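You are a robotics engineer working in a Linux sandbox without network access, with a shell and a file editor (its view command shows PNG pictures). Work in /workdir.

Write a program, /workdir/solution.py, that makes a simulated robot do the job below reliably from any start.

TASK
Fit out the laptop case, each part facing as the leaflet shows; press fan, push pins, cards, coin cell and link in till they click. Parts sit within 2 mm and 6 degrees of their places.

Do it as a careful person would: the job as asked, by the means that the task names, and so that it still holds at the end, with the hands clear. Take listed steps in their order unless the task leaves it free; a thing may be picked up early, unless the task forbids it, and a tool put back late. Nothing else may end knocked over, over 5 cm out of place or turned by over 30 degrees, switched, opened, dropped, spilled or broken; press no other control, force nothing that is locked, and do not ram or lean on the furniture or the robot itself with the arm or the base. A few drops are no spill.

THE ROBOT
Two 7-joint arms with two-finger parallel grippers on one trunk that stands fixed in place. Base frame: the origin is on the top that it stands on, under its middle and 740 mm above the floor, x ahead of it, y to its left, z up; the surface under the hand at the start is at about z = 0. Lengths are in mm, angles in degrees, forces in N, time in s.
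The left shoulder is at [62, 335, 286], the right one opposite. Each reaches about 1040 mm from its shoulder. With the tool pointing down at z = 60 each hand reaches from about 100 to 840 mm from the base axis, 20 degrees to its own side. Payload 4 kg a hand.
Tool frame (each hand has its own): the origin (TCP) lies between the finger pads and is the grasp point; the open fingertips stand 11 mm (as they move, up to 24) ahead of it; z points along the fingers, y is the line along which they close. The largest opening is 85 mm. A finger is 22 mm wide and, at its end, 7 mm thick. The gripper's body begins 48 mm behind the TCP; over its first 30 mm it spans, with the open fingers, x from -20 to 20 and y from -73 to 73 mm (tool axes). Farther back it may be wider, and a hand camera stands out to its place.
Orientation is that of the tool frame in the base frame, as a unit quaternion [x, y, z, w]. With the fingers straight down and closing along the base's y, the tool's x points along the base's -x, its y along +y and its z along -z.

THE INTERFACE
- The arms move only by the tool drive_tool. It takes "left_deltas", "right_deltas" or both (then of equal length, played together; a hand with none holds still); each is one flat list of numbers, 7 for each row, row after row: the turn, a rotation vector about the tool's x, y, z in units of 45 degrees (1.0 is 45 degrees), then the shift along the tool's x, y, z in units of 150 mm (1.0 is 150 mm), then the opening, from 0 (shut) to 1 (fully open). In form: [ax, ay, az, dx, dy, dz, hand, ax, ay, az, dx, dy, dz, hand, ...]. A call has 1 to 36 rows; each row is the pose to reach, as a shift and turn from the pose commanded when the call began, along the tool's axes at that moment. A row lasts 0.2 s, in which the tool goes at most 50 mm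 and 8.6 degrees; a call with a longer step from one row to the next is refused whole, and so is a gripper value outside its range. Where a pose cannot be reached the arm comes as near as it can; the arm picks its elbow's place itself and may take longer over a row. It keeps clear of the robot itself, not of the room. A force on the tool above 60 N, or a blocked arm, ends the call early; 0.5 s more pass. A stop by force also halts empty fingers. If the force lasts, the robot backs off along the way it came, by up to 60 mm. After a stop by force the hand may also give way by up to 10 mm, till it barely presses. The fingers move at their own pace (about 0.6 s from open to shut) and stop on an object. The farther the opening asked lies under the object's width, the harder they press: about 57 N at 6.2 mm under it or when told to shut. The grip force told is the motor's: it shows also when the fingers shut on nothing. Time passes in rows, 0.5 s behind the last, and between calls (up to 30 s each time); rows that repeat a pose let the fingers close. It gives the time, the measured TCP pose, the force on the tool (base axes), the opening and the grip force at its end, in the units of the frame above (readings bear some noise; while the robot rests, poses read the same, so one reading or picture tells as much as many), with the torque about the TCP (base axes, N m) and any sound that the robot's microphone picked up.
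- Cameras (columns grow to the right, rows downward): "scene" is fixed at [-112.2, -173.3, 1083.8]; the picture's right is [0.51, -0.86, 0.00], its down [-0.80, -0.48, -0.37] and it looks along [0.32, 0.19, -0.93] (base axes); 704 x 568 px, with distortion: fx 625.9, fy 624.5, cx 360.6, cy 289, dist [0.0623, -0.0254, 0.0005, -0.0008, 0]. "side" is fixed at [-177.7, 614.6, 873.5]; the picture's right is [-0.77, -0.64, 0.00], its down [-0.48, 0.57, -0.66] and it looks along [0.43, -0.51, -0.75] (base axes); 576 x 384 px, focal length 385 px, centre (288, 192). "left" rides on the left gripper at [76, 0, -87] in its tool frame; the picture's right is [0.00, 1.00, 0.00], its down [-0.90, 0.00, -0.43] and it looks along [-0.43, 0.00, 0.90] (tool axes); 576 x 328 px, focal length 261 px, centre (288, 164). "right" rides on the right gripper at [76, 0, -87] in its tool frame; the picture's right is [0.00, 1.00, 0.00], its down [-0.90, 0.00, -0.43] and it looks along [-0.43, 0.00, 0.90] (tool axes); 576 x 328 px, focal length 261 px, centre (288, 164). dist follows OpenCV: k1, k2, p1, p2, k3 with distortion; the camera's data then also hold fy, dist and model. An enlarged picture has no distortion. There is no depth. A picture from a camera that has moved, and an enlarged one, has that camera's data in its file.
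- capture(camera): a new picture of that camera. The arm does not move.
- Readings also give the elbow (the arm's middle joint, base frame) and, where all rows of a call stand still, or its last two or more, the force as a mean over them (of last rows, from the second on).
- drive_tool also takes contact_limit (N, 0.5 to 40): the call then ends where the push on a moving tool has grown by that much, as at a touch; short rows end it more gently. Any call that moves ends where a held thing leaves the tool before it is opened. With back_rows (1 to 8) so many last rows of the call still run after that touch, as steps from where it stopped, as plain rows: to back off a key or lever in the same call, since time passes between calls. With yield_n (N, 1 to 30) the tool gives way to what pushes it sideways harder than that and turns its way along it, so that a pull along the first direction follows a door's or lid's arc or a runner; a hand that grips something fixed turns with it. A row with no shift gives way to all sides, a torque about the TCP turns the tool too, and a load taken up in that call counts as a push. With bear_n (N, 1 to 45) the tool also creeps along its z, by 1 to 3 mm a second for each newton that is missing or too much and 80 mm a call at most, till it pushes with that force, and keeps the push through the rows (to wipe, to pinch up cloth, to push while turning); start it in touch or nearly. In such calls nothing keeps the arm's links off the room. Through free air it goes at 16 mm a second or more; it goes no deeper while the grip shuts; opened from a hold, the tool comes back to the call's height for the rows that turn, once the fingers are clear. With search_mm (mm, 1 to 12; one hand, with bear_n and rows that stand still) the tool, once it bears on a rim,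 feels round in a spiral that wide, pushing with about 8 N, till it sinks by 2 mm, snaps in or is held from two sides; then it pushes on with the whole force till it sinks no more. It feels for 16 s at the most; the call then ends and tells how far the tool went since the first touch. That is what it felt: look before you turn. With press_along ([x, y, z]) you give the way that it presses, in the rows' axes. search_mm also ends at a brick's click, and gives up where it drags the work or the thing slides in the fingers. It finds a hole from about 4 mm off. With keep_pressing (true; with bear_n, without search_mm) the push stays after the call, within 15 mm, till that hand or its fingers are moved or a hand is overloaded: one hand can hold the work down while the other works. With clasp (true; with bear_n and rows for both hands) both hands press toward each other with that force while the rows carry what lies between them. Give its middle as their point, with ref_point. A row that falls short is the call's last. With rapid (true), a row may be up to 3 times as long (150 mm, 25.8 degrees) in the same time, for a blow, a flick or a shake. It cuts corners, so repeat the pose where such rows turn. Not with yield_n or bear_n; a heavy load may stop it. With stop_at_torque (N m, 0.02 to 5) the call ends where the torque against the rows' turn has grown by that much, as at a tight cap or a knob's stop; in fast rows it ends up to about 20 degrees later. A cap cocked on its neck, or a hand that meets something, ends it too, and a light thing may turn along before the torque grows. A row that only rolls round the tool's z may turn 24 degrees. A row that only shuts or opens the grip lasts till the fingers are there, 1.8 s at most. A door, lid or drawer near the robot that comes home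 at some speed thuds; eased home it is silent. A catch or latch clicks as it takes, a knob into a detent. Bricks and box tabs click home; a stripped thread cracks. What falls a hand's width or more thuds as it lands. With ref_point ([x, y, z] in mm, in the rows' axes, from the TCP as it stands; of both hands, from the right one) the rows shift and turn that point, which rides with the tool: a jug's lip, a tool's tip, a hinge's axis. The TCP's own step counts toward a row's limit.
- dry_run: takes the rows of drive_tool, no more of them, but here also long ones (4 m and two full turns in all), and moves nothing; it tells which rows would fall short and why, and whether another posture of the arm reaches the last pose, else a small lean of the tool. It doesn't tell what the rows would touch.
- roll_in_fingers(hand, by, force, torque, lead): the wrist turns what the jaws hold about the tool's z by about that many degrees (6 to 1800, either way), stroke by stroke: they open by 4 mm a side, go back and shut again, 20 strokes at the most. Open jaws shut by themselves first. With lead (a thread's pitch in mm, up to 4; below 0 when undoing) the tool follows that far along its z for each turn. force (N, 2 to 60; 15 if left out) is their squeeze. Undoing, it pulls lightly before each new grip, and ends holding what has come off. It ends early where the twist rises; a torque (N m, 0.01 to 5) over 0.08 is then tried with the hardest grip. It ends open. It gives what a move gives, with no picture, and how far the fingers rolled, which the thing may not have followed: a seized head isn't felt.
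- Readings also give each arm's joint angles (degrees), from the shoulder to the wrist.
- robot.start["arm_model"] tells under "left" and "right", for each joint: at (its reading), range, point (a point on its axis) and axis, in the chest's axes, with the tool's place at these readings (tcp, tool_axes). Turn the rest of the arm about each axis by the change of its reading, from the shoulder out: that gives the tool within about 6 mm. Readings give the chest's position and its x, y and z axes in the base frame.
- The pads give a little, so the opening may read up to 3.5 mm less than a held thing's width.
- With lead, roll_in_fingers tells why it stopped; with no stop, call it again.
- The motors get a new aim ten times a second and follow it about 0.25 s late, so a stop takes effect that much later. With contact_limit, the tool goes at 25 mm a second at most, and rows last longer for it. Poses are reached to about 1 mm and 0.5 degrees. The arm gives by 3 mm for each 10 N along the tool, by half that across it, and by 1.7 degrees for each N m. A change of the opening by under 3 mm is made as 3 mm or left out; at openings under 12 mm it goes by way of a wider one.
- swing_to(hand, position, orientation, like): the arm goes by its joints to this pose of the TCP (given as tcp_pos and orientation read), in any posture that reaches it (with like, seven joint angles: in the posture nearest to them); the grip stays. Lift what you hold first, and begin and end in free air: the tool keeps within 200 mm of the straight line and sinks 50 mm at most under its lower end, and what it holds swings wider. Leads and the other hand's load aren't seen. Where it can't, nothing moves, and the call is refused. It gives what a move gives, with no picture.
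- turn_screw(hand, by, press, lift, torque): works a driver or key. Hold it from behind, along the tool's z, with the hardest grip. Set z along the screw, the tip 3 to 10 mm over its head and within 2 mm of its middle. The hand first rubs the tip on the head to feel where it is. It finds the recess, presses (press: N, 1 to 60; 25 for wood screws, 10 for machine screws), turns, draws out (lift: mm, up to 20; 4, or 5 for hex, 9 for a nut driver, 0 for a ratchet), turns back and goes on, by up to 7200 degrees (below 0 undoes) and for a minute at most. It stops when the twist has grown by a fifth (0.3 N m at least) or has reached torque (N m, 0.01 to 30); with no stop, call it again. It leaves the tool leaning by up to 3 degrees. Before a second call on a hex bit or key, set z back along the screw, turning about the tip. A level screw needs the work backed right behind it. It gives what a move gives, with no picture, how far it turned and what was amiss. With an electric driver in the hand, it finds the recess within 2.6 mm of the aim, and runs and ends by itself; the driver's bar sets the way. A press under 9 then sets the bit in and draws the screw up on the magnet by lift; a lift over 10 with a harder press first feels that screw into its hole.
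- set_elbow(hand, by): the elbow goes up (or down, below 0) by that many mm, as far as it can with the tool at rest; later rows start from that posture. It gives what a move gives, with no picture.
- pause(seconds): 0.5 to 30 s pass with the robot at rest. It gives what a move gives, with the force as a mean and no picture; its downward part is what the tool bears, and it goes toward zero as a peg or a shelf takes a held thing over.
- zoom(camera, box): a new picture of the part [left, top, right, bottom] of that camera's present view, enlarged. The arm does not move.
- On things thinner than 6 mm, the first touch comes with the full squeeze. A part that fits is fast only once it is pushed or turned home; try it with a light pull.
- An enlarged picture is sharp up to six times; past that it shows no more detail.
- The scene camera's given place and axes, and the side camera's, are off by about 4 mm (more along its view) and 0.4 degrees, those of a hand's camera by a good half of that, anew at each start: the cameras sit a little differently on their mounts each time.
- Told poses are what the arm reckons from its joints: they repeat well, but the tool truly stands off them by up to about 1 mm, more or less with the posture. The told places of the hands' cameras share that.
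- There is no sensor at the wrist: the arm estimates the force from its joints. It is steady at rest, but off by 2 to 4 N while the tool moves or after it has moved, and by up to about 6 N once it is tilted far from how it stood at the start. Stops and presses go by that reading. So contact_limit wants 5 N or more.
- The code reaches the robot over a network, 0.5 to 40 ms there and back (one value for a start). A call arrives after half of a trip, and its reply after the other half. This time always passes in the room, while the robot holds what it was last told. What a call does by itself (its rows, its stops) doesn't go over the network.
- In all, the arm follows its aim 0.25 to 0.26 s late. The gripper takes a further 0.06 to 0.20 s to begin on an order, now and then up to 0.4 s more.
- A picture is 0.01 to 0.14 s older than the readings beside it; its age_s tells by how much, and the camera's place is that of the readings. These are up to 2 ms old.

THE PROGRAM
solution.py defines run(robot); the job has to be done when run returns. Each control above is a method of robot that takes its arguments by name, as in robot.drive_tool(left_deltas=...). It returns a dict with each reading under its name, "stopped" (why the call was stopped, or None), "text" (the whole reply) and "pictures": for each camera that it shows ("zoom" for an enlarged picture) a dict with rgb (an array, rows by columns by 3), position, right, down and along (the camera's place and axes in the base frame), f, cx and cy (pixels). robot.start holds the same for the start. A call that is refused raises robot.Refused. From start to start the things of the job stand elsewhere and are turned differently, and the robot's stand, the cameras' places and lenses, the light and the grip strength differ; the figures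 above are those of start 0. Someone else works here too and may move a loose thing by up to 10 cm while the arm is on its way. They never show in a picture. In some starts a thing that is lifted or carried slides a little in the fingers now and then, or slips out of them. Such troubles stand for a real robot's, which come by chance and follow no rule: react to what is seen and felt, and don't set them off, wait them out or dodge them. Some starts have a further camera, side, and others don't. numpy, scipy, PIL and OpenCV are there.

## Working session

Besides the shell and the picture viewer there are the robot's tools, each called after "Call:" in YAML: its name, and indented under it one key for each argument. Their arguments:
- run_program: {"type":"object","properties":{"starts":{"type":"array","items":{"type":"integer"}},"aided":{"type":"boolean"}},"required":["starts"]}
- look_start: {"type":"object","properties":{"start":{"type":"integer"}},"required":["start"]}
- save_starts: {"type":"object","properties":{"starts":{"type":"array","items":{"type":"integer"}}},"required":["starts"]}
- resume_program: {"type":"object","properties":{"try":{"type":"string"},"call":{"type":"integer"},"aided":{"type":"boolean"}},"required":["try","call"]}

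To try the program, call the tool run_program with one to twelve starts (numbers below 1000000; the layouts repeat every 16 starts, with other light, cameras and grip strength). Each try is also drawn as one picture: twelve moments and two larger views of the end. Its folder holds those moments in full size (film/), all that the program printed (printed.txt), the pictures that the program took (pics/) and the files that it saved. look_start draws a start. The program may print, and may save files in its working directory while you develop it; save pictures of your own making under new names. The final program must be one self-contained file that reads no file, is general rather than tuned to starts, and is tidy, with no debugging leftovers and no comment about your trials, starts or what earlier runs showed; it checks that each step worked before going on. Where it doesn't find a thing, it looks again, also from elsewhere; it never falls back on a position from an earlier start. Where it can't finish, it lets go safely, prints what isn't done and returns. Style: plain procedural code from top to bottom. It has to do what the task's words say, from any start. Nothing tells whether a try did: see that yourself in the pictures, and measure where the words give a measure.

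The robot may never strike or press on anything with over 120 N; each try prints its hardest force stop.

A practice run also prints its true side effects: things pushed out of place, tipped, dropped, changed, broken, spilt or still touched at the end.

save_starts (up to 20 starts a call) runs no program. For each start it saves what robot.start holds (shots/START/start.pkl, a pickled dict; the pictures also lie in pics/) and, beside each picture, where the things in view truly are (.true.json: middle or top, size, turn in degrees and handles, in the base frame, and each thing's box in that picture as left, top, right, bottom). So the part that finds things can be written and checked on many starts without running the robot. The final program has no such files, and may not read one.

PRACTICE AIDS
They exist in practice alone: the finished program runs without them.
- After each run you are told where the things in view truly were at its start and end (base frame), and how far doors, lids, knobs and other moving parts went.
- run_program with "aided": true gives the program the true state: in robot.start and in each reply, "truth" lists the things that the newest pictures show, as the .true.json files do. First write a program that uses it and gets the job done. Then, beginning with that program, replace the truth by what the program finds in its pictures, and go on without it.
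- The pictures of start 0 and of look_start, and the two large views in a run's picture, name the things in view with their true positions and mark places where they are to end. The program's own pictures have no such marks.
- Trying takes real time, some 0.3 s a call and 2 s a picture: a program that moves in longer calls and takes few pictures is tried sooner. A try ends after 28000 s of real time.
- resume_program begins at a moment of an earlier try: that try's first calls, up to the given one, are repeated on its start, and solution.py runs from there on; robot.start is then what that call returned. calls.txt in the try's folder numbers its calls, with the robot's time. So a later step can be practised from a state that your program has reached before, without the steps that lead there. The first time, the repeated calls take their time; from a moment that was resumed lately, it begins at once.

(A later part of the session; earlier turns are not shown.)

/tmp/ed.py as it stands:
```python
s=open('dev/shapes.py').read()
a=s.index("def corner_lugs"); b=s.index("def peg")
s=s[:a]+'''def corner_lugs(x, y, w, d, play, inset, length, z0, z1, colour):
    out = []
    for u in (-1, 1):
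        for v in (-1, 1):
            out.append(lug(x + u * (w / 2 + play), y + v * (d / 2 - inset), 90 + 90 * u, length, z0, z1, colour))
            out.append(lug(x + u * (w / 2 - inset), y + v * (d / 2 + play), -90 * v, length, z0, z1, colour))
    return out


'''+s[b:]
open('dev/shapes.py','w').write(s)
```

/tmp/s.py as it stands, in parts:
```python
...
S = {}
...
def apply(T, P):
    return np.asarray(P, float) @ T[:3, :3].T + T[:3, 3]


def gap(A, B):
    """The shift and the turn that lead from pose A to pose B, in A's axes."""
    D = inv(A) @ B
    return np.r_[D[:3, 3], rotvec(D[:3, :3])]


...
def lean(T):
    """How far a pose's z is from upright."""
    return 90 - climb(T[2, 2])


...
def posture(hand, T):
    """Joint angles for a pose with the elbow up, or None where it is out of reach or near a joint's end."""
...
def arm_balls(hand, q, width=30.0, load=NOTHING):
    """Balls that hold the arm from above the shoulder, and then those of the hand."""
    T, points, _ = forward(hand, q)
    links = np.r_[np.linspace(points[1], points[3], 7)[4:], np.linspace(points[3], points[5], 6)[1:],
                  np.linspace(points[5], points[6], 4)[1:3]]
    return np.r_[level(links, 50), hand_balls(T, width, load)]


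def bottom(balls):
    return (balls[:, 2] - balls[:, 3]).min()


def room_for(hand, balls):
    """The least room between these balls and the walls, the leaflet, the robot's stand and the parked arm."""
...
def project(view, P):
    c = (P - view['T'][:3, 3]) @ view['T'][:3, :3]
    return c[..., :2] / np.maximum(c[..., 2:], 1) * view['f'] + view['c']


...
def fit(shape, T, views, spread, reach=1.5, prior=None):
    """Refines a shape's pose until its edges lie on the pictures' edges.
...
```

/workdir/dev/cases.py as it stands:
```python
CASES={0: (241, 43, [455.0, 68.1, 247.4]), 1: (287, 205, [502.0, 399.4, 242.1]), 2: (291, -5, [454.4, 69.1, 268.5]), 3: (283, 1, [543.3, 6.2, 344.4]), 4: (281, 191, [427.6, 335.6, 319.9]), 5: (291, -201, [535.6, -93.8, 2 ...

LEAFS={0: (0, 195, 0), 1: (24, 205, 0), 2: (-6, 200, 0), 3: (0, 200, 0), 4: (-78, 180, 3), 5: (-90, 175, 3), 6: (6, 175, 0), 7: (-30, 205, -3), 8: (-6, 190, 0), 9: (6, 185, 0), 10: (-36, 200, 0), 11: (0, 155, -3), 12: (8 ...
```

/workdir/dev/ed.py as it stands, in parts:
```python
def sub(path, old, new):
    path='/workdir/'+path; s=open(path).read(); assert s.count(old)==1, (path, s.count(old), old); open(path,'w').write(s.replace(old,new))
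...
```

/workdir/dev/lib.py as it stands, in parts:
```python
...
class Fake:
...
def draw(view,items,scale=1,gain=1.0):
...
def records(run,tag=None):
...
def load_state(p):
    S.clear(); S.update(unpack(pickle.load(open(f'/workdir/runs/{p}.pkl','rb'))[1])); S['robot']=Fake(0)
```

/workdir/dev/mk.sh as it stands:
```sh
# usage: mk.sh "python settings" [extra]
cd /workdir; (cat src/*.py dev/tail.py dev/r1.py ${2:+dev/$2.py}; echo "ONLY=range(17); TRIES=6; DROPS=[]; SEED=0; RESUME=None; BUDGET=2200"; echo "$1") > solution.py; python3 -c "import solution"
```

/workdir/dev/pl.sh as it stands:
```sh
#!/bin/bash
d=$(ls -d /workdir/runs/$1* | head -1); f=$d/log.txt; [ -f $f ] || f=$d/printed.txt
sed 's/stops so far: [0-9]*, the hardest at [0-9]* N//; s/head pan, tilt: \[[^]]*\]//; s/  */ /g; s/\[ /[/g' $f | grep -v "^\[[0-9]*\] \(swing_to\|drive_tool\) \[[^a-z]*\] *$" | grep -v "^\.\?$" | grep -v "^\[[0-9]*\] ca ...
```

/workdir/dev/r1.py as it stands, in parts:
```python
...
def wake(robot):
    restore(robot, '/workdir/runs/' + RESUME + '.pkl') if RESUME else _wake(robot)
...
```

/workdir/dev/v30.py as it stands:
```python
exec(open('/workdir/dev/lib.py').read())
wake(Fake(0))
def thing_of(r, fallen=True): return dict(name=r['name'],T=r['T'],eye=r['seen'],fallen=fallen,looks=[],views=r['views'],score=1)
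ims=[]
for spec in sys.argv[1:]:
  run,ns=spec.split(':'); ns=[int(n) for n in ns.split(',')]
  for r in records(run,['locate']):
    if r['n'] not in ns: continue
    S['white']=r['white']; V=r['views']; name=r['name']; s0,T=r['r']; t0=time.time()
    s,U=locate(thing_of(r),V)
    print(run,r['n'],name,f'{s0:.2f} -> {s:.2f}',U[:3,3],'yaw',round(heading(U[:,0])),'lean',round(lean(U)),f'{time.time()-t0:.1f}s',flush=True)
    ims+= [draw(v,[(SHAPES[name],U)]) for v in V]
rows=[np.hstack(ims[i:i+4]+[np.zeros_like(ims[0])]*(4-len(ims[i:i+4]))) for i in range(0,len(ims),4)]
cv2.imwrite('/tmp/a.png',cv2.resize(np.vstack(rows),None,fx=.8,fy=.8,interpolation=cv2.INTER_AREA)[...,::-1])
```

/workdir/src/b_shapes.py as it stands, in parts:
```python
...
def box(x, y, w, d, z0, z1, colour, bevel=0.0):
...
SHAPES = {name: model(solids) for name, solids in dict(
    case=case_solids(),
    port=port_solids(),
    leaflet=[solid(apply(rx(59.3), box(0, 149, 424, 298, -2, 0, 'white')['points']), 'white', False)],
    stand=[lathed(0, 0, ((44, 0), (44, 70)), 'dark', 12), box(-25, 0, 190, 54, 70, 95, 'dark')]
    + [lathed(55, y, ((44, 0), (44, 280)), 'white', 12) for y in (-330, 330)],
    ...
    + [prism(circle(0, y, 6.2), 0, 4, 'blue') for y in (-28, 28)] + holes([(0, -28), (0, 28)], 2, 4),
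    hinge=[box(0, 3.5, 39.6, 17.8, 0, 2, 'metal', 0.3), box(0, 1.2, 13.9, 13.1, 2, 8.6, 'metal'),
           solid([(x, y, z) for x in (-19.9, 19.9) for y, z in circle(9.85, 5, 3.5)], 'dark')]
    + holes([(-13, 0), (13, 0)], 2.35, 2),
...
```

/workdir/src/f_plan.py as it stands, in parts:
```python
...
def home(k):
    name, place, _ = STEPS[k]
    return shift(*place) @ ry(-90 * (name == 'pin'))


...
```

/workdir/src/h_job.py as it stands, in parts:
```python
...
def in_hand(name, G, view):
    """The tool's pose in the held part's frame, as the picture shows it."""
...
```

```bash
cd /workdir; cat > /tmp/e.py <<'E'
exec(open('/workdir/dev/ed.py').read())
sub('src/b_shapes.py',"box(0, 3.5, 39.6, 17.8, 0, 2, 'metal', 0.3), box(0, 1.2, 13.9, 13.1, 2, 8.6, 'metal')","box(0, 2.65, 39.5, 15.5, 0, 2, 'metal', 0.3), box(0, 1.25, 13.6, 12.9, 2, 8.15, 'metal')")
sub('src/b_shapes.py',"for x in (-19.9, 19.9)","for x in (-19.75, 19.75)")
E
python3 /tmp/e.py; python3 dev/v30.py 041_start6:34,43,45,48,50,55 041_start200:38,40,43,45,47,52 040_start6:54; cat > /tmp/t.py <<'E'
exec(open('/workdir/dev/lib.py').read())
wake(Fake(0))
for run in ('041_start200','041_start6','040_start6','040_start16','040_start29'):
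  for r in records(run,['inhand']):
    if r['name']!='hinge': continue
    S['white']=r['white']; v=r['views'][0]; G=in_hand('hinge',r['G'],v)
    print(run,r['n'],gap(inv(r['G']),inv(r['r'])),'->',gap(inv(r['G']),inv(G)),fit(SHAPES['hinge'],v['tool']@inv(G),[v],[1e-3]*6,.3)[1])
E
python3 /tmp/t.py
```

```text
041_start6 34 hinge 0.64 -> 0.84 [109.78 -91.1    1.27] yaw -134 lean 4 0.6s
041_start6 43 hinge 0.67 -> 0.73 [ 88.6  145.6   10.31] yaw -144 lean 175 2.1s
041_start6 45 hinge 0.46 -> 0.52 [ 87.76 145.85  10.03] yaw -144 lean 177 29.6s
041_start6 48 hinge 0.63 -> 0.70 [ 88.76 145.34   9.67] yaw -144 lean 172 6.4s
041_start6 50 hinge 0.45 -> 0.54 [ 86.88 144.71   9.56] yaw -145 lean 176 31.7s
041_start6 55 hinge 0.54 -> 0.54 [325.28 369.64  10.27] yaw 177 lean 7 31.7s
041_start200 38 hinge 0.54 -> 0.59 [ 97.94 -82.31  10.32] yaw 14 lean 179 27.5s
041_start200 40 hinge 0.45 -> 0.45 [ 113.48 -174.43    3.09] yaw 9 lean 4 23.1s
041_start200 43 hinge 0.52 -> 0.71 [  69.39 -247.86    2.04] yaw 14 lean 4 3.4s
041_start200 45 hinge 0.53 -> 0.71 [  69.35 -249.02    1.56] yaw 13 lean 6 1.2s
041_start200 47 hinge 0.71 -> 0.84 [ 110.74 -179.72    3.63] yaw -45 lean 3 0.6s
041_start200 52 hinge 0.61 -> 0.65 [ 208.72 -160.11   17.62] yaw -62 lean 18 38.0s
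040_start6 54 hinge 0.66 -> 0.89 [184.2  411.45  14.76] yaw -93 lean 3 1.9s
041_start200 53 [-0.   -0.2  -0.02 -2.26  0.27  0.22] -> [-0.03  1.26 -0.45  5.74  0.39  0.42] [0.7]
041_start200 55 [-0.03 -0.32  0.09 -1.84 -0.05 -0.18] -> [ 0.    2.13 -0.02  3.26  0.3   0.29] [0.68]
041_start200 57 [ 0.02 -0.65  0.16 -4.54  0.4   0.33] -> [ 0.07  2.07 -0.13  9.6   0.15  0.24] [0.7]
041_start200 59 [ -0.03  -2.     0.36 -14.17  -0.13  -0.6 ] -> [ 0.05 -0.04 -0.09 -0.93 -0.01 -0.44] [0.57]
041_start200 79 [ 0.06  1.98  0.92 -6.42 -0.24  0.09] -> [ 0.01 -0.41  0.37 -2.58 -0.16  0.06] [0.64]
041_start200 83 [ 0.07  1.8   0.9  -6.46 -0.01  0.02] -> [-0.09 -0.68  0.38 -2.63  0.08 -0.09] [0.62]
041_start200 87 [ 0.01 -0.26  0.16  2.8  -0.05 -0.04] -> [-0.08  0.3   0.06  1.64 -0.01  0.03] [0.66]
041_start200 89 [ 0.01 -0.32  0.33 -0.18 -0.04 -0.01] -> [-0.15  0.18  0.18 -1.3  -0.05  0.14] [0.66]
041_start6 35 [-0.1   0.02  0.33 -2.25 -0.28  0.18] -> [-0.07 -0.02  0.35 -3.06 -0.2   0.11] [0.93]
041_start6 37 [-0.01  0.06  0.1  -0.27 -0.13  0.19] -> [ 0.02 -0.03  0.21 -1.45  0.    0.05] [0.84]
040_start6 38 [-0.1  -0.38 -0.13 -1.24  0.08 -0.52] -> [ 0.02 -0.57  0.1  -1.38  0.46 -0.3 ] [0.84]
040_start6 40 [ 0.02  0.01 -0.03 -0.24 -0.09 -0.13] -> [ 0.2  -0.25  0.26 -0.85  0.28 -0.05] [0.78]
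040_start6 64 [ 0.06  0.18 -0.14 -0.22 -0.15  0.1 ] -> [-0.04 -0.1   0.19 -0.72 -0.32 -0.05] [0.76]
040_start16 32 [-0.08  0.18 -0.34  1.16 -0.28  0.1 ] -> [-0.04  0.18 -0.29  1.23  0.03  0.2 ] [0.84]
040_start16 46 [ 0.05  0.8  -0.07  2.01  0.14  0.04] -> [-0.07  0.58  0.19  1.51 -0.2  -0.02] [0.8]
040_start16 48 [-0.04 -0.   -0.07  0.25  0.17 -0.02] -> [-0.12 -0.22  0.15 -0.42 -0.26  0.01] [0.91]
040_start29 33 [-0.   -0.16  0.02  1.37 -0.05 -0.13] -> [-0.09 -0.41  0.19  0.59 -0.36 -0.21] [0.87]
040_start29 43 [ 0.04  0.36  0.32 -2.76 -0.57 -0.4 ] -> [ 0.22  0.03  0.09 -3.18 -0.33 -0.62] [0.79]
040_start29 45 [-0.1   0.16  0.12  0.19  0.06  0.22] -> [-0.21 -0.11  0.04  0.28  0.22  0.64] [0.83]
```

```bash
cd /workdir; cat > /tmp/t.py <<'E'
exec(open('/workdir/dev/lib.py').read())
wake(Fake(0)); ims=[]
for r in records('041_start200',['inhand']):
    if r['n'] not in (53,55,57,59,79,87): continue
    S['white']=r['white']; v=r['views'][0]; v['blockers']=v['blockers'][:1]; G=in_hand('hinge',r['G'],v); U=v['tool']@inv(G); name='hinge'
    uv=project(v,apply(U,SHAPES[name]['points'])); k=min(480/np.ptp(uv[:,0]),300/np.ptp(uv[:,1]))
    im=draw(v,[(SHAPES[name],U)],k,gain=min(2,200/np.percentile(v['rgb'],97))); c=((uv.min(0)+uv.max(0))/2*k).astype(int); im=np.pad(im,((300,300),(300,300),(0,0))); ims.append(im[c[1]+120:c[1]+480,c[0]+20:c[0]+580])
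cv2.imwrite('/tmp/a.png',np.vstack([np.hstack(ims[i:i+3]) for i in range(0,len(ims),3)])[...,::-1])
E
python3 /tmp/t.py; bash dev/pl.sh 041_start200 150 | awk -F'[][]' '$2+0>=917 && $2+0<=976'
```

```text
[917] locate 52 hinge 0.61 [209.3 -160.1 17.9] yaw -62 lean 17.3 moved 2 TRUE(212,-159,17 yaw -61 tilt 17 z[10, 25])
[917] PLAN left tilt 26 cost 1.3 (0, 0) rise 0.0 spread 8.0 
[951] lower short 0.29 lat [0.22 -0.18] F [2.8, -1.3, 0.3] False
[954] picked 40.0 19.0
[959] inhand 53 hinge [-0. -0.2 -0.02 -2.26 0.27 0.22] [0.56]
[960] inhand 55 hinge [-0.03 -0.32 0.09 -1.84 -0.05 -0.18] [0.57]
[962] inhand 57 hinge [0.02 -0.65 0.16 -4.54 0.4 0.33] [0.53]
[963] inhand 59 hinge [-0.03 -2. 0.36 -14.17 -0.13 -0.6 ] [0.61]
[968] lower short -0.08 lat [-0.76 0.21] F [0.0, 1.4, -0.6] False
[976] CHECK 63 [0.54 0.46 1.87] [0.84 0.79] TRUE(377,-78,16 yaw -90 tilt 0 z[11, 20])
[976] ====== 3 hinge
```

View /tmp/a.png

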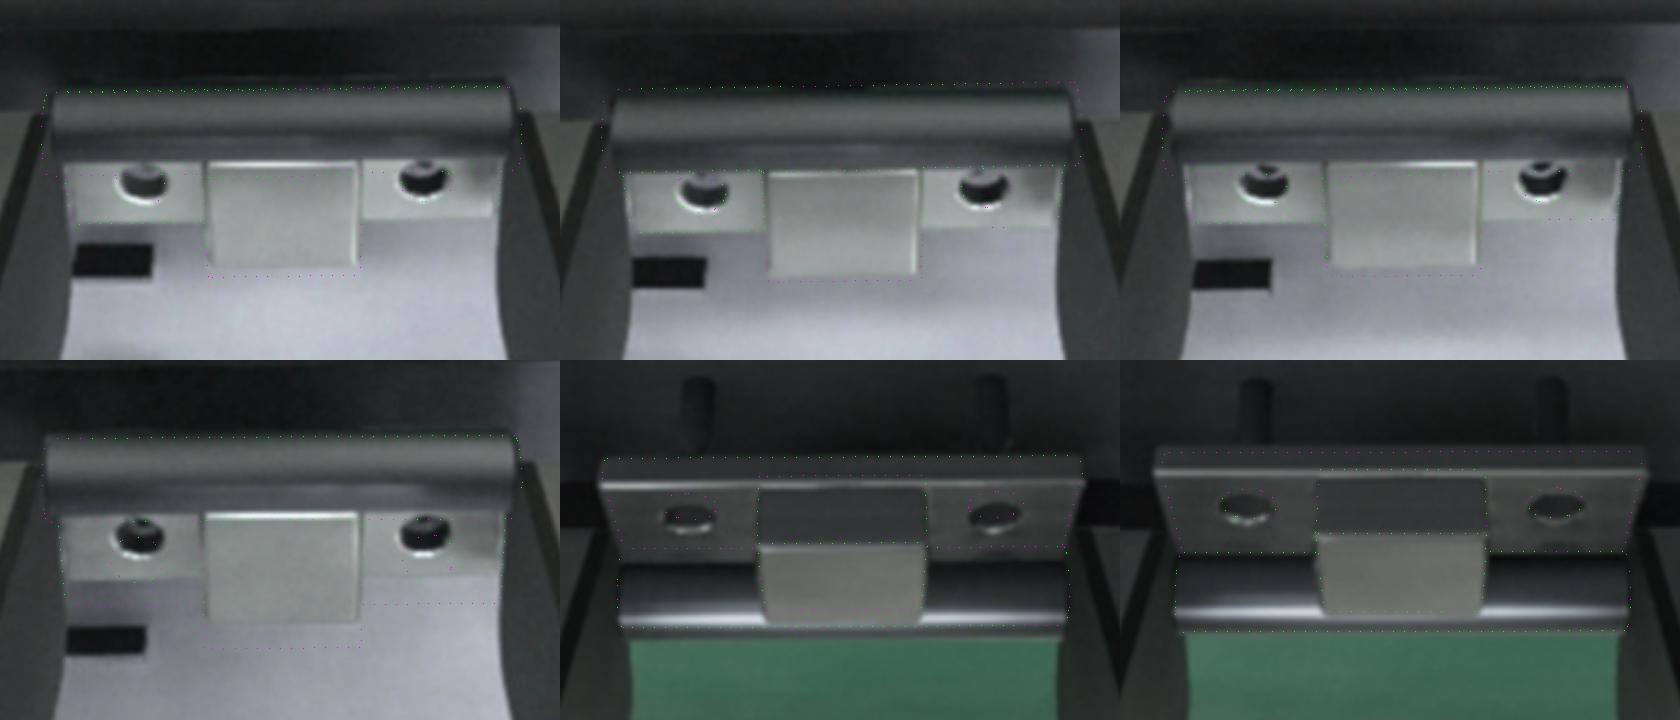

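```bash
cd /workdir; cat > /tmp/t.py <<'E'
exec(open('/workdir/dev/lib.py').read())
for r in records('041_start200',['inhand']):
    if r['n'] not in (79,83,87): continue
    load_state('041_start200/state_3'); v=r['views'][0]; hand=v['hand']
    for G in (r['G'],r['r']):
        T=S['case']@home(3)@G; q=posture(hand,T); print(r['n'],hand,round(180-lean(T)),q, q is not None and (room_for(hand,arm_balls(hand,q,40)), bottom(arm_balls(hand,q,40)[:-8])))
E
python3 /tmp/t.py; grep -n "lined up\|second view" runs/04[01]*/log.txt | cut -c1-100; grep -c "lined up\|second view" runs/039*/printed.txt runs/035*/printed.txt
```

```text
79 left 30 [76.21 67.94  0.   48.49 33.9  60.46 87.6 ] (np.float64(24.310020839943377), np.float64(44.388355243888725))
79 left 36 [79.05 68.61  0.   51.03 42.14 60.35 79.62] (np.float64(-7.420281495714278), np.float64(29.364296301895166))
83 left 30 [76.18 67.98  0.   48.46 33.9  60.45 87.63] (np.float64(24.728795049948104), np.float64(44.18430401729897))
83 left 36 [79.   68.51  0.   51.34 42.3  60.03 79.28] (np.float64(-7.01089822215414), np.float64(29.150062933313848))
87 left 30 [76.18 67.94  0.   48.46 33.89 60.48 87.65] (np.float64(24.655495446926608), np.float64(44.562353686388434))
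87 left 27 [74.97 68.06  0.   46.77 30.22 61.27 91.22] (np.float64(39.13213305816274), np.float64(50.18001649549187))
runs/040_start202/log.txt:559:[4606] failed: the part cannot be lined up
runs/040_start202/log.txt:585:[4728] failed: the part cannot be lined up
runs/040_start203/log.txt:233:[3666] two_views FAILED there is no second view
runs/040_start203/log.txt:234:[3666] failed: there is no second view
runs/040_start203/log.txt:342:[5124] two_views FAILED there is no second view
runs/040_start203/log.txt:343:[5124] failed: there is no second view
runs/040_start29/log.txt:328:[1774] two_views FAILED there is no second view
runs/040_start29/log.txt:329:[1774] failed: there is no second view
runs/041_start200/log.txt:175:[1320] failed: the part cannot be lined up
runs/041_start200/log.txt:183:[1401] failed: the part cannot be lined up
runs/041_start6/log.txt:437:[3151] two_views FAILED there is no second view
runs/041_start6/log.txt:438:[3151] failed: there is no second view
runs/041_start6/log.txt:462:[3267] two_views FAILED there is no second view
runs/041_start6/log.txt:463:[3267] failed: there is no second view
runs/039_start200/printed.txt:0
runs/039_start201/printed.txt:1
runs/039_start202/printed.txt:2
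runs/039_start203/printed.txt:2
runs/039_start204/printed.txt:1
runs/035_start103/printed.txt:0
runs/035_start104/printed.txt:0
runs/035_start105/printed.txt:0
runs/035_start107/printed.txt:0
runs/035_start113/printed.txt:0
```

```bash
cd /workdir; bash dev/mk.sh "TRIES=8; BUDGET=6500; DROPS=range(17); STEPTIME=600" r2
```

```text
(no output)
```

Call:
run_program:
  starts: [203,7,202,8,9,12]
  aided: true

```text
start 203: the program ran to its end; ended at 3478 s after 1600 calls; force stops 0; side effects: none; picture: runs/042_start203/film.png
truly, at the start (base frame, mm): blue touchpad board middle [464.0, -242.0, 15.0], turned -90.0 degrees; long battery pack middle [397.0, 442.0, 16.0], turned -81.0 degrees; laptop speaker middle [189.0, 501.0, 18.0], turned -81.0 degrees; lid hinge middle [240.0, 358.0, 18.0], turned -81.0 degrees; laptop speaker middle [198.0, 446.0, 18.0], turned -81.0 degrees; lid hinge middle [187.0, 349.0, 18.0], turned -81.0 degrees; copper heat sink middle [303.0, 472.0, 16.0], turned -81.0 degrees; green port board middle [442.0, -376.0, 17.0], turned -90.0 degrees; cooling fan middle [323.0, 353.0, 18.0], turned -81.0 degrees; push pin middle [43.0, -212.0, 6.0], turned -59.0 degrees; push pin middle [296.0, -302.0, 12.0], turned 6.0 degrees; green memory module middle [395.0, -235.0, 15.0], turned -90.0 degrees; green memory module middle [331.0, -235.0, 15.0], turned 90.0 degrees; red storage card middle [269.0, -241.0, 15.0], turned -90.0 degrees; coin cell middle [346.0, -391.0, 15.0], turned -90.0 degrees; radio card middle [346.0, -329.0, 15.0], turned -90.0 degrees
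truly, at the end (base frame, mm): blue touchpad board middle [169.0, 50.0, 13.0], turned -90.0 degrees; long battery pack middle [169.0, 45.0, 19.0], turned -90.0 degrees; laptop speaker middle [169.0, 184.0, 16.0], turned -90.0 degrees; lid hinge middle [327.0, 172.0, 16.0], turned -90.0 degrees; laptop speaker middle [169.0, -84.0, 16.0], turned -90.0 degrees; lid hinge middle [326.0, -72.0, 16.0], turned -90.0 degrees; copper heat sink middle [295.0, 146.0, 17.0], turned -90.0 degrees; green port board middle [263.0, -75.0, 17.0], turned -90.0 degrees; cooling fan middle [253.0, 174.0, 16.0], turned -90.0 degrees; push pin middle [318.0, 108.0, 21.0], turned 59.0 degrees; push pin middle [272.0, 108.0, 21.0], turned 60.0 degrees; green memory module middle [309.0, 32.0, 17.0], turned -90.0 degrees; green memory module middle [263.0, 32.0, 17.0], turned -90.0 degrees; red storage card middle [223.0, 42.0, 17.0], turned -90.0 degrees; coin cell middle [229.0, 112.0, 17.0], turned -90.0 degrees; radio card middle [274.0, -68.0, 19.0], turned -90.0 degrees
all parts are in

start 7: the program ran to its end; ended at 3200 s after 1511 calls; force stops 0; side effects: none; picture: runs/042_start7/film.png
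truly, at the start (base frame, mm): blue touchpad board middle [438.0, -171.0, 15.0], turned -92.0 degrees; long battery pack middle [391.0, 414.0, 16.0], turned -90.0 degrees; laptop speaker middle [195.0, 505.0, 18.0], turned -90.0 degrees; lid hinge middle [222.0, 355.0, 18.0], turned -90.0 degrees; laptop speaker middle [195.0, 449.0, 18.0], turned -90.0 degrees; lid hinge middle [168.0, 355.0, 18.0], turned -90.0 degrees; copper heat sink middle [129.0, 622.0, 6.0], turned -166.0 degrees; green port board middle [409.0, -304.0, 17.0], turned -92.0 degrees; cooling fan middle [303.0, 338.0, 18.0], turned -90.0 degrees; push pin middle [329.0, -414.0, 6.0], turned -141.0 degrees; push pin middle [119.0, -160.0, 6.0], turned -30.0 degrees; green memory module middle [369.0, -160.0, 15.0], turned -92.0 degrees; green memory module middle [305.0, -158.0, 15.0], turned 88.0 degrees; red storage card middle [243.0, -161.0, 15.0], turned -92.0 degrees; coin cell middle [313.0, -314.0, 15.0], turned -92.0 degrees; radio card middle [315.0, -252.0, 15.0], turned -92.0 degrees
truly, at the end (base frame, mm): blue touchpad board middle [219.0, 100.0, 13.0], turned -90.0 degrees; long battery pack middle [219.0, 94.0, 18.0], turned -90.0 degrees; laptop speaker middle [219.0, 234.0, 16.0], turned -90.0 degrees; lid hinge middle [143.0, 139.0, 5.0], turned -80.0 degrees; laptop speaker middle [219.0, -34.0, 16.0], turned -90.0 degrees; lid hinge middle [377.0, -22.0, 16.0], turned -90.0 degrees; copper heat sink middle [345.0, 197.0, 17.0], turned -90.0 degrees; green port board middle [313.0, -24.0, 17.0], turned -90.0 degrees; cooling fan middle [303.0, 224.0, 16.0], turned -90.0 degrees; push pin middle [368.0, 158.0, 21.0], turned 3.0 degrees; push pin middle [322.0, 158.0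, 21.0], turned 135.0 degrees; green memory module middle [313.0, 82.0, 17.0], turned -90.0 degrees; green memory module middle [359.0, 82.0, 17.0], turned -90.0 degrees; red storage card middle [273.0, 92.0, 17.0], turned -90.0 degrees; coin cell middle [127.0, -86.0, 10.0], turned -139.0 degrees; radio card middle [324.0, -17.0, 19.0], turned -90.0 degrees
not sure: part 13, the coin, shows in its place, but no click was heard

start 202: the program ran to its end; ended at 3808 s after 1683 calls; force stops 0; side effects: none; picture: runs/042_start202/film.png
truly, at the start (base frame, mm): blue touchpad board middle [432.0, -144.0, 15.0], turned -104.0 degrees; long battery pack middle [352.0, 562.0, 16.0], turned -99.0 degrees; laptop speaker middle [173.0, 683.0, 18.0], turned -99.0 degrees; lid hinge middle [177.0, 530.0, 18.0], turned -99.0 degrees; laptop speaker middle [164.0, 628.0, 18.0], turned -99.0 degrees; lid hinge middle [123.0, 539.0, 18.0], turned -99.0 degrees; copper heat sink middle [507.0, 533.0, 6.0], turned 81.0 degrees; green port board middle [377.0, -268.0, 17.0], turned -104.0 degrees; cooling fan middle [254.0, 500.0, 18.0], turned -99.0 degrees; green memory module middle [368.0, -119.0, 15.0], turned -104.0 degrees; green memory module middle [306.0, -103.0, 15.0], turned 76.0 degrees; red storage card middle [244.0, -93.0, 15.0], turned -104.0 degrees; coin cell middle [280.0, -257.0, 15.0], turned -104.0 degrees; radio card middle [296.0, -197.0, 15.0], turned -104.0 degrees; orange link connector middle [230.0, -212.0, 16.0], turned -104.0 degrees; leaflet middle [531.0, 234.0, 133.0], turned -88.0 degrees
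truly, at the end (base frame, mm): blue touchpad board middle [170.0, 200.0, 13.0], turned -90.0 degrees; long battery pack middle [170.0, 193.0, 18.0], turned -90.0 degrees; laptop speaker middle [170.0, 66.0, 16.0], turned -90.0 degrees; lid hinge middle [327.0, 322.0, 16.0], turned -90.0 degrees; laptop speaker middle [169.0, 334.0, 16.0], turned -90.0 degrees; lid hinge middle [327.0, 78.0, 16.0], turned -91.0 degrees; copper heat sink middle [296.0, 295.0, 17.0], turned -90.0 degrees; green port board middle [263.0, 74.0, 17.0], turned -90.0 degrees; cooling fan middle [254.0, 324.0, 16.0], turned -90.0 degrees; green memory module middle [310.0, 182.0, 17.0], turned -90.0 degrees; green memory module middle [264.0, 182.0, 17.0], turned -90.0 degrees; red storage card middle [88.0, -140.0, 2.0], turned 135.0 degrees; coin cell middle [230.0, 262.0, 17.0], turned -121.0 degrees; radio card middle [274.0, 81.0, 19.0], turned -90.0 degrees; orange link connector middle [244.0, 104.0, 20.0], turned -90.0 degrees
not sure: part 14, the storage, shows in its place, but no click was heard

start 8: the program ran to its end; ended at 3560 s after 1482 calls; force stops 0; side effects: none; picture: runs/042_start8/film.png
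truly, at the start (base frame, mm): blue touchpad board middle [411.0, -555.0, 15.0], turned -111.0 degrees; long battery pack middle [430.0, 159.0, 16.0], turned -98.0 degrees; laptop speaker middle [250.0, 279.0, 18.0], turned -98.0 degrees; lid hinge middle [255.0, 127.0, 18.0], turned -98.0 degrees; laptop speaker middle [241.0, 224.0, 18.0], turned -98.0 degrees; lid hinge middle [201.0, 135.0, 18.0], turned -98.0 degrees; copper heat sink middle [357.0, 247.0, 16.0], turned -89.0 degrees; green port board middle [342.0, -671.0, 17.0], turned -111.0 degrees; cooling fan middle [332.0, 97.0, 18.0], turned -98.0 degrees; push pin middle [576.0, -640.0, 6.0], turned -122.0 degrees; push pin middle [174.0, -648.0, 12.0], turned 98.0 degrees; green memory module middle [350.0, -522.0, 15.0], turned -111.0 degrees; green memory module middle [290.0, -499.0, 15.0], turned 69.0 degrees; red storage card middle [230.0, -483.0, 15.0], turned -111.0 degrees; coin cell middle [247.0, -650.0, 15.0], turned -111.0 degrees; radio card middle [270.0, -592.0, 15.0], turned -111.0 degrees
truly, at the end (base frame, mm): blue touchpad board middle [219.0, -200.0, 13.0], turned 90.0 degrees; long battery pack middle [219.0, -206.0, 18.0], turned -90.0 degrees; laptop speaker middle [220.0, -66.0, 16.0], turned -90.0 degrees; lid hinge middle [377.0, -78.0, 16.0], turned -90.0 degrees; laptop speaker middle [219.0, -334.0, 16.0], turned -90.0 degrees; lid hinge middle [135.0, 13.0, 5.0], turned -89.0 degrees; copper heat sink middle [345.0, -104.0, 17.0], turned -90.0 degrees; green port board middle [313.0, -325.0, 17.0], turned -90.0 degrees; cooling fan middle [303.0, -76.0, 16.0], turned -90.0 degrees; push pin middle [322.0, -142.0, 21.0], turned 143.0 degrees; push pin middle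 [368.0, -142.0, 21.0], turned 119.0 degrees; green memory module middle [359.0, -218.0, 17.0], turned -90.0 degrees; green memory module middle [313.0, -218.0, 17.0], turned -90.0 degrees; red storage card middle [273.0, -208.0, 17.0], turned -90.0 degrees; coin cell middle [279.0, -138.0, 17.0], turned -90.0 degrees; radio card middle [324.0, -318.0, 19.0], turned -90.0 degrees
all parts are in

start 9: the program ran to its end; ended at 3347 s after 1625 calls; force stops 0; side effects: none; picture: runs/042_start9/film.png
truly, at the start (base frame, mm): blue touchpad board middle [368.0, -44.0, 15.0], turned -79.0 degrees; long battery pack middle [422.0, 588.0, 16.0], turned -78.0 degrees; laptop speaker middle [212.0, 639.0, 18.0], turned -78.0 degrees; lid hinge middle [269.0, 498.0, 18.0], turned -78.0 degrees; laptop speaker middle [223.0, 584.0, 18.0], turned -78.0 degrees; lid hinge middle [216.0, 487.0, 18.0], turned -78.0 degrees; copper heat sink middle [327.0, 614.0, 16.0], turned -78.0 degrees; green port board middle [370.0, -180.0, 17.0], turned -79.0 degrees; cooling fan middle [351.0, 496.0, 18.0], turned -78.0 degrees; push pin middle [494.0, -264.0, 6.0], turned 19.0 degrees; green memory module middle [299.0, -49.0, 15.0], turned -79.0 degrees; green memory module middle [236.0, -61.0, 15.0], turned 101.0 degrees; red storage card middle [176.0, -78.0, 15.0], turned -79.0 degrees; coin cell middle [278.0, -212.0, 15.0], turned -79.0 degrees; radio card middle [267.0, -151.0, 15.0], turned -79.0 degrees; orange link connector middle [214.0, -191.0, 16.0], turned -79.0 degrees
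truly, at the end (base frame, mm): blue touchpad board middle [220.0, 200.0, 13.0], turned -90.0 degrees; long battery pack middle [220.0, 194.0, 18.0], turned -90.0 degrees; laptop speaker middle [219.0, 334.0, 16.0], turned -90.0 degrees; lid hinge middle [377.0, 79.0, 16.0], turned -90.0 degrees; laptop speaker middle [220.0, 67.0, 16.0], turned 90.0 degrees; lid hinge middle [377.0, 322.0, 16.0], turned -90.0 degrees; copper heat sink middle [345.0, 296.0, 17.0], turned -90.0 degrees; green port board middle [313.0, 76.0, 17.0], turned -90.0 degrees; cooling fan middle [304.0, 324.0, 16.0], turned -90.0 degrees; green memory module middle [314.0, 182.0, 17.0], turned -90.0 degrees; green memory module middle [360.0, 182.0, 17.0], turned -90.0 degrees; red storage card middle [103.0, 158.0, 2.0], turned -9.0 degrees; coin cell middle [273.0, 223.0, 17.0], turned -87.0 degrees; radio card middle [324.0, 83.0, 19.0], turned -90.0 degrees; orange link connector middle [294.0, 104.0, 20.0], turned -90.0 degrees
not sure: part 13, the coin, shows in its place, but no click was heard
not sure: part 14, the storage, shows in its place, but no click was heard

start 12: the program ran to its end; ended at 2957 s after 1441 calls; force stops 0; side effects: none; picture: runs/042_start12/film.png
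truly, at the start (base frame, mm): blue touchpad board middle [401.0, -183.0, 15.0], turned -86.0 degrees; long battery pack middle [433.0, 430.0, 16.0], turned -90.0 degrees; laptop speaker middle [237.0, 522.0, 18.0], turned -90.0 degrees; lid hinge middle [265.0, 372.0, 18.0], turned -90.0 degrees; laptop speaker middle [237.0, 466.0, 18.0], turned -90.0 degrees; lid hinge middle [211.0, 372.0, 18.0], turned -90.0 degrees; copper heat sink middle [142.0, 599.0, 6.0], turned -17.0 degrees; green port board middle [388.0, -319.0, 17.0], turned -86.0 degrees; cooling fan middle [345.0, 354.0, 18.0], turned -90.0 degrees; push pin middle [439.0, -13.0, 6.0], turned -32.0 degrees; push pin middle [139.0, -32.0, 6.0], turned -9.0 degrees; green memory module middle [332.0, -180.0, 15.0], turned -86.0 degrees; green memory module middle [268.0, -185.0, 15.0], turned 94.0 degrees; red storage card middle [207.0, -195.0, 15.0], turned -86.0 degrees; coin cell middle [293.0, -340.0, 15.0], turned -86.0 degrees; radio card middle [289.0, -278.0, 15.0], turned -86.0 degrees
truly, at the end (base frame, mm): blue touchpad board middle [237.0, 72.0, 15.0], turned -89.0 degrees; long battery pack middle [219.0, 94.0, 19.0], turned -90.0 degrees; laptop speaker middle [220.0, -34.0, 16.0], turned -90.0 degrees; lid hinge middle [377.0, 222.0, 16.0], turned -90.0 degrees; laptop speaker middle [220.0, 234.0, 16.0], turned -90.0 degrees; lid hinge middle [377.0, -21.0, 16.0], turned -90.0 degrees; copper heat sink middle [346.0, 196.0, 17.0], turned -90.0 degrees; green port board middle [314.0, -24.0, 17.0], turned -90.0 degrees; cooling fan middle [303.0, 224.0, 16.0], turned -90.0 degrees; push pin middle [322.0, 158.0, 21.0], turned -128.0 degrees; push pin middle [368.0, 158.0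, 21.0], turned -116.0 degrees; green memory module middle [359.0, 82.0, 17.0], turned -90.0 degrees; green memory module middle [313.0, 82.0, 17.0], turned -90.0 degrees; red storage card middle [273.0, 92.0, 17.0], turned -90.0 degrees; coin cell middle [279.0, 162.0, 17.0], turned -90.0 degrees; radio card middle [325.0, -17.0, 19.0], turned -90.0 degrees
all parts are in
```

```bash
cd /workdir; grep -n "GAVE" runs/042*/log.txt; cat > dev/st.sh <<'E'
# st.sh RUN step [maxlines]
bash /workdir/dev/pl.sh $1 175 | sed 's/np.float64//g; s/np.False_/F/; s/np.True_/T/; s/array//; s/rise 0.0 spread 8.0//' | awk -v k=$2 '/======/{p=($3==k)} p' | grep -v "RIVAL\|refused\|changes" | head -${3:-40}
E
bash dev/st.sh 042_start7 2 32; bash dev/st.sh 042_start7 3 6; echo; bash dev/st.sh 042_start8 3 32
```

```text
runs/042_start12/log.txt:179:[1177] GAVE UP 5
runs/042_start202/log.txt:548:[3423] GAVE UP 13
runs/042_start202/log.txt:631:[3799] GAVE UP 13
runs/042_start7/log.txt:454:[2640] GAVE UP 12
runs/042_start7/log.txt:566:[3189] GAVE UP 2
runs/042_start8/log.txt:144:[1189] GAVE UP 3
runs/042_start8/log.txt:535:[3552] GAVE UP 3
runs/042_start9/log.txt:402:[2278] GAVE UP 12
runs/042_start9/log.txt:517:[2900] GAVE UP 13
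runs/042_start9/log.txt:614:[3336] GAVE UP 13
[523] ====== 2 hinge
[545] locate 33 hinge 0.76 [164.7 354.8 14.3] yaw -90 lean 3.9 moved 6 TRUE(168,355,18 yaw -90 tilt 0 z[13, 22])
[545] PLAN left tilt 30 cost 16.4 (0, 0)  ('stage', ([110., 194.]), 0)
[551] lower short -0.03 lat [0.26 0.43] F [1.6, 0.7, -1.7] False
[554] picked 39.9 16.1
[562] lower short 0.3 lat [-0.13 0.24] F [1.2, -0.3, -1.9] False
[587] locate 35 hinge 0.89 [111.1 195. 2.6] yaw -134 lean 3.5 moved 1 TRUE(114,192,5 yaw -134 tilt 0 z[0, 9])
[587] PLAN right tilt 8 cost 1.68 (0, 0) rise 0.05 spread 8.0 
[591] lower short -0.15 lat [-0.1 -0.31] F [-2.3, 0.6, 2.4] False
[594] picked 39.9 16.8
[601] DROP at [-118. 53. 47.]
[601] failed: practice drop
[606] seek hinge 0.89(215,352,1) 0.90(345,218,13)
[623] locate 38 hinge 0.73 [346.7 217.1 12.3] yaw -80 lean 2.1 moved 2 TRUE(350,219,17 yaw -79 tilt 6 z[11, 22])
[623] PLAN right tilt 11 cost 2.75 (0, 0)  
[630] lower short -0.16 lat [-0.1 -0.11] F [1.3, -1.6, 1.3] False
[633] picked 39.9 16.2
[636] inhand 39 hinge [-0.09 0.37 0.38 4.1 -0.18 -0.06] [0.8]
[638] inhand 41 hinge [0.03 -0.08 0. 0.64 -0.28 0.09] [0.9]
[641] lower short -0.12 lat [-0.24 -0.23] F [0.7, -1.3, 2.4] False
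[649] CHECK 45 [0.42 1.34 1.84] [0.85 0.96] TRUE(376,221,16 yaw -90 tilt 0 z[11, 20])
[3179] ====== 2 hinge
[3189] CHECK 275 None [0.11 0.18] TRUE(377,-22,16 yaw -90 tilt 0 z[11, 20])
[3189] failed: the part is not home
[3189] failed: step time is up
[3189] failed: step time is up
[3189] failed: step time is up
[3189] failed: step time is up
[3189] failed: step time is up
[3189] failed: step time is up
[3189] failed: step time is up
[3189] GAVE UP 2
[649] ====== 3 hinge
[672] locate 47 hinge 0.87 [218.1 355. 15.7] yaw -90 lean 3.9 moved 4 TRUE(222,355,18 yaw -90 tilt 0 z[13, 22])
[689] locate 49 hinge 0.87 [218.4 354.6 13.6] yaw -90 lean 3.0 moved 2 TRUE(222,355,18 yaw -90 tilt 0 z[13, 22])
[689] PLAN left tilt 22 cost 15.59 (0, 0)  ('stage', ([110., 194.]), 0)
[695] lower short 0.71 lat [-0.26 0.3 ] F [0.8, -0.6, -1.4] False
[698] picked 39.9 16.1

[473] ====== 3 hinge
[506] locate 36 hinge 0.69 [330.1 26.4 10.2] yaw -92 lean 176.2 moved 4 TRUE(326,26,5 yaw -92 tilt 179 z[0, 9])
[528] locate 38 hinge 0.62 [330.8 27.5 10.9] yaw -92 lean 176.8 moved 1 TRUE(326,26,5 yaw -92 tilt 179 z[0, 9])
[528] PLAN right tilt 36 cost 51.39 (6, 0, F)  ('stage', ([110., -131.]), 79)
[561] lower short 0.07 lat [-0.44 0.41] F [-1.4, 0.9, 0.2] False
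[564] picked 18.8 25.4
[581] lower short 7.34 lat [0.19 0.32] F [-2.8, 3.4, 0.4] True
[607] locate 40 hinge 0.61 [74. -95.4 9.2] yaw 115 lean 146.0 moved 50 TRUE(78,-94,5 yaw -65 tilt 179 z[0, 9])
[650] locate 42 hinge 0.55 [82.3 -91.9 10.6] yaw -65 lean 174.7 moved 9 TRUE(78,-94,5 yaw -65 tilt 179 z[0, 9])
[689] locate 44 hinge 0.66 [82.2 -91.8 11.1] yaw -65 lean 178.2 moved 1 TRUE(78,-94,5 yaw -65 tilt 179 z[0, 9])
[689] PLAN left tilt 1 cost 67.09 (6, -1, F)  ('stage', ([446., -443.]), 106)
[722] lower short 0.17 lat [0.26 -0.37] F [-0.3, -0.1, 0.4] False
[725] picked 16.0 17.4
[738] lower short -0.21 lat [-0.23 0.07] F [-0.3, -3.2, 0.8] False
[763] locate 46 hinge 0.67 [474. -474.3 1.1] yaw 152 lean 112.3 moved 42 TRUE(475,-473,5 yaw -29 tilt 179 z[0, 9])
[798] locate 48 hinge 0.68 [477.5 -469.2 10.2] yaw -29 lean 159.1 moved 6 TRUE(475,-473,5 yaw -29 tilt 179 z[0, 9])
[798] PLAN right tilt 1 cost 68.46 (13, 0, F)  ('stage', ([110., -203.]), 118)
[831] lower short 0.25 lat [0.21 0.32] F [-2.0, 0.8, -0.6] False
[832] drive_tool [480.89 -462.53 31.45] [-2.2, 0.9, 1.6] stopped in row 3 (right hand): the held thing left the tool; the commanded pose is now the measured one
[835] pick failed grip 39.38 (34.9, 33.5, 0.0, [-2.4, 0.3, -0.3])
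[835] failed: the grip did not take
[858] locate 50 hinge 0.7 [479.1 -470.1 8.8] yaw -29 lean 174.1 moved 2 TRUE(478,-474,5 yaw -29 tilt 179 z[0, 9])
[878] locate 52 hinge 0.6 [480.2 -470.6 10.2] yaw -29 lean 179.2 moved 1 TRUE(478,-474,5 yaw -29 tilt 179 z[0, 9])
[878] PLAN right tilt 28 cost 66.49 (6, 0, F)  ('stage', ([518., -539.]), 87)
[911] lower short -0.07 lat [0.16 -0.24] F [-0.1, 1.3, -1.0] False
[914] pick failed grip 18.43 (13.9, 13.5, 0.2, [-0.2, 1.5, -1.1])
[914] failed: the grip did not take
[916] two_views FAILED there is no second view
[916] failed: there is no second view
[930] locate 54 hinge 0.55 [511.3 -509.8 10.4] yaw 149 lean 13.5 moved 51 TRUE(509,-514,5 yaw -29 tilt 179 z[0, 9])
[963] locate 56 hinge 0.64 [508.8 -513.7 11.5] yaw 151 lean 170.8 moved 5 TRUE(509,-514,5 yaw -29 tilt 179 z[0, 9])
[963] PLAN right tilt 36 cost 46.12 (13, 0, F) rise 1.5 spread 8.0 ('stage', ([110., -131.]), 69)
```

```bash
cd /workdir; grep -n "TRUE(37[0-9],22[0-9]\|TRUE(14[0-9],13[0-9]" runs/042_start7/log.txt | cut -c1-150; bash dev/st.sh 042_start7 3 50 | tail -n +7; echo;  bash dev/st.sh 042_start7 12 50
```

```text
106:[649] CHECK 45 [0.42 1.34 1.84] [0.85 0.96] TRUE(376,221,16 yaw -90 tilt 0 z[11, 20])
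124:[772] locate 54 hinge 0.94 [373.2 220.2  14.3] yaw -90 lean 2.2 moved 18 TRUE(376,221,16 yaw -90 tilt 0 z[11, 20])
[707] lower short 0.04 lat [-0.24 0.2 ] F [-0.7, -0.4, -0.4] False
[732] locate 51 hinge 0.91 [110.7 196. 2.1] yaw -135 lean 3.9 moved 2 TRUE(114,193,5 yaw -135 tilt 0 z[0, 9])
[732] PLAN right tilt 8 cost 1.4 (0, 0) rise 0.05 spread 8.0 
[736] lower short -0.18 lat [-0.46 0.02] F [0.6, 0.3, 1.2] False
[739] picked 39.9 16.5
[746] DROP at [-66. -141. 40.]
[746] failed: practice drop
[750] seek hinge 0.72(384,235,6)
[772] locate 54 hinge 0.94 [373.2 220.2 14.3] yaw -90 lean 2.2 moved 18 TRUE(376,221,16 yaw -90 tilt 0 z[11, 20])
[772] PLAN right tilt 8 cost 1.66 (0, 0)  
[775] lower short 0.15 lat [-0.25 -0.11] F [0.4, -0.4, 1.0] False
[778] picked 39.9 16.9
[783] inhand 55 hinge [0.05 0.09 -0.13 -1.32 -0.09 0.11] [0.83]
[786] lower short 0.52 lat [0.23 0.24] F [0.9, 0.4, 2.2] False
[794] CHECK 59 [0.34 1.43 1.82] [0.86 0.93] TRUE(377,-22,16 yaw -90 tilt 0 z[11, 20])

[1895] ====== 12 coin
[1919] locate 169 coin 0.86 [313.1 -313.9 13.3] yaw -94 lean 4.6 moved 2 TRUE(313,-314,15 yaw -92 tilt 0 z[13, 16])
[1919] PLAN right tilt 0 cost 0.91 (0, 0)  
[1923] lower short -0.06 lat [0.28 0.24] F [0.4, -1.0, 3.1] False
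[1926] picked 20.1 15.5
[1931] DROP at [380. 28. 47.]
[1931] failed: practice drop
[1939] seek coin 0.63(635,-509,14) 0.85(305,-288,8) 0.33(313,-316,7)
[1958] locate 172 coin 0.69 [307.8 -289.1 11.6] yaw -69 lean 170.8 moved 3 TRUE(308,-288,8 yaw 83 tilt 180 z[6, 9])
[1986] locate 174 coin 0.69 [307. -288.8 10.1] yaw -71 lean 173.1 moved 1 TRUE(308,-288,8 yaw 83 tilt 180 z[6, 9])
[1986] PLAN right tilt 36 cost 48.16 (7, 0, F) rise 1.21 spread 8.0 ('stage', ([134., -94.]), 77)
[1996] lower short 0.64 lat [0.27 0.08] F [0.0, -0.5, 7.8] False
[1999] picked 19.2 17.0
[2014] lower short 0.07 lat [-0.22 -0.1 ] F [-0.5, -1.3, 3.6] False
[2043] locate 176 coin 0.42 [122.8 -80.3 5.7] yaw 47 lean 113.3 moved 18 TRUE(127,-86,10 yaw -139 tilt 90 z[-3, 22])
[2071] seek coin 0.63(635,-509,14) 0.73(142,131,7) 0.69(139,151,17) 0.31(163,334,17)
[2100] locate 179 coin 0.69 [152.3 133.7 6.8] yaw -86 lean 100.7 moved 10 TRUE(127,-86,10 yaw -139 tilt 90 z[-3, 22])
[2123] locate 181 coin 0.65 [152. 134.4 7.5] yaw -85 lean 96.7 moved 1 TRUE(127,-86,10 yaw -139 tilt 90 z[-3, 22])
[2145] locate 183 coin 0.59 [147.2 134.3 7.3] yaw 92 lean 45.0 moved 5 TRUE(127,-86,10 yaw -139 tilt 90 z[-3, 22])
[2170] locate 185 coin 0.59 [142.7 134.7 1.5] yaw 100 lean 112.7 moved 4 TRUE(127,-86,10 yaw -139 tilt 90 z[-3, 22])
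[2197] locate 187 coin 0.76 [149.8 135.2 13.3] yaw -88 lean 89.0 moved 7 TRUE(127,-86,10 yaw -139 tilt 90 z[-3, 22])
[2211] locate 189 coin 0.56 [147.9 135. 12.4] yaw -101 lean 80.6 moved 2 TRUE(127,-86,10 yaw -139 tilt 90 z[-3, 22])
[2211] PLAN right tilt 15 cost 20.15 (7, 0, F) rise 0.39 spread 8.0 ('stage', ([110., 98.]), 36)
[2232] lower short 0.0 lat [-0.39 0.39] F [-0.4, -1.2, 3.7] False
[2236] pick failed grip 19.73 (15.2, 15.3, 0.1, [-0.5, -1.4, 2.8])
[2236] failed: the grip did not take
[2250] locate 191 coin 0.74 [149.2 134.5 22.6] yaw -81 lean 90.8 moved 2 TRUE(127,-86,10 yaw -139 tilt 90 z[-3, 22])
[2261] locate 193 coin 0.57 [150.6 132.1 21. ] yaw -80 lean 92.1 moved 3 TRUE(127,-86,10 yaw -139 tilt 90 z[-3, 22])
[2261] PLAN right tilt 1 cost 16.43 (6, 0, F) rise 0.9 spread 8.0 ('stage', ([110., 98.]), 32)
[2281] lower short -0.07 lat [-0.14 0.23] F [0.2, 0.0, 2.1] False
[2284] pick failed grip 19.4 (14.9, 15.3, 0.0, [0.7, 0.1, 2.3])
[2284] failed: the grip did not take
[2290] locate 195 coin 0.56 [149.6 132.7 20.8] yaw -68 lean 102.5 moved 1 TRUE(127,-86,10 yaw -139 tilt 90 z[-3, 22])
[2290] PLAN right tilt 15 cost 20.91 (7, 0, F)  ('stage', ([110., 98.]), 27)
[2309] lower short 0.34 lat [0.08 0.48] F [0.5, 0.5, 5.9] False
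[2312] pick failed grip 19.73 (15.2, 15.3, 0.6, [1.0, 1.1, 4.5])
[2312] failed: the grip did not take
[2320] locate 197 coin 0.67 [149.9 140.6 20. ] yaw -64 lean 110.3 moved 8 TRUE(127,-86,10 yaw -139 tilt 90 z[-3, 22])
[2320] PLAN right tilt 1 cost 22.41 (6, 0, F) rise 1.5 spread 8.0 ('stage', ([110., 98.]), 44)
[2342] lower short 0.11 lat [-0.26 -0.3 ] F [-0.3, -0.2, 0.6] False
[2345] pick failed grip 19.46 (15.0, 15.3, 0.0, [-0.3, -0.2, 0.9])
[2345] failed: the grip did not take
[2352] locate 199 coin 0.57 [149.6 141.2 21.2] yaw -80 lean 93.1 moved 1 TRUE(127,-86,10 yaw -139 tilt 90 z[-3, 22])
[2352] PLAN right tilt 6 cost 16.51 (6, 0, T)  ('stage', ([110., 98.]), 33)
[2372] lower short -0.23 lat [-0.19 -0.41] F [0.5, -0.1, 3.3] False
[2376] pick failed grip 19.4 (14.9, 15.3, 0.0, [-0.2, 0.3, 2.7])
[2376] failed: the grip did not take
[2384] locate 201 coin 0.68 [150.4 137. 20. ] yaw -66 lean 110.1 moved 4 TRUE(127,-86,10 yaw -139 tilt 90 z[-3, 22])
[2384] PLAN right tilt 16 cost 18.99 (7, 0, T) rise 1.01 spread 8.0 ('stage', ([110., 98.]), 29)
[2390] lower short -0.4 lat [-0.3 -0.16] F [-0.5, -1.4, 4.2] False
```

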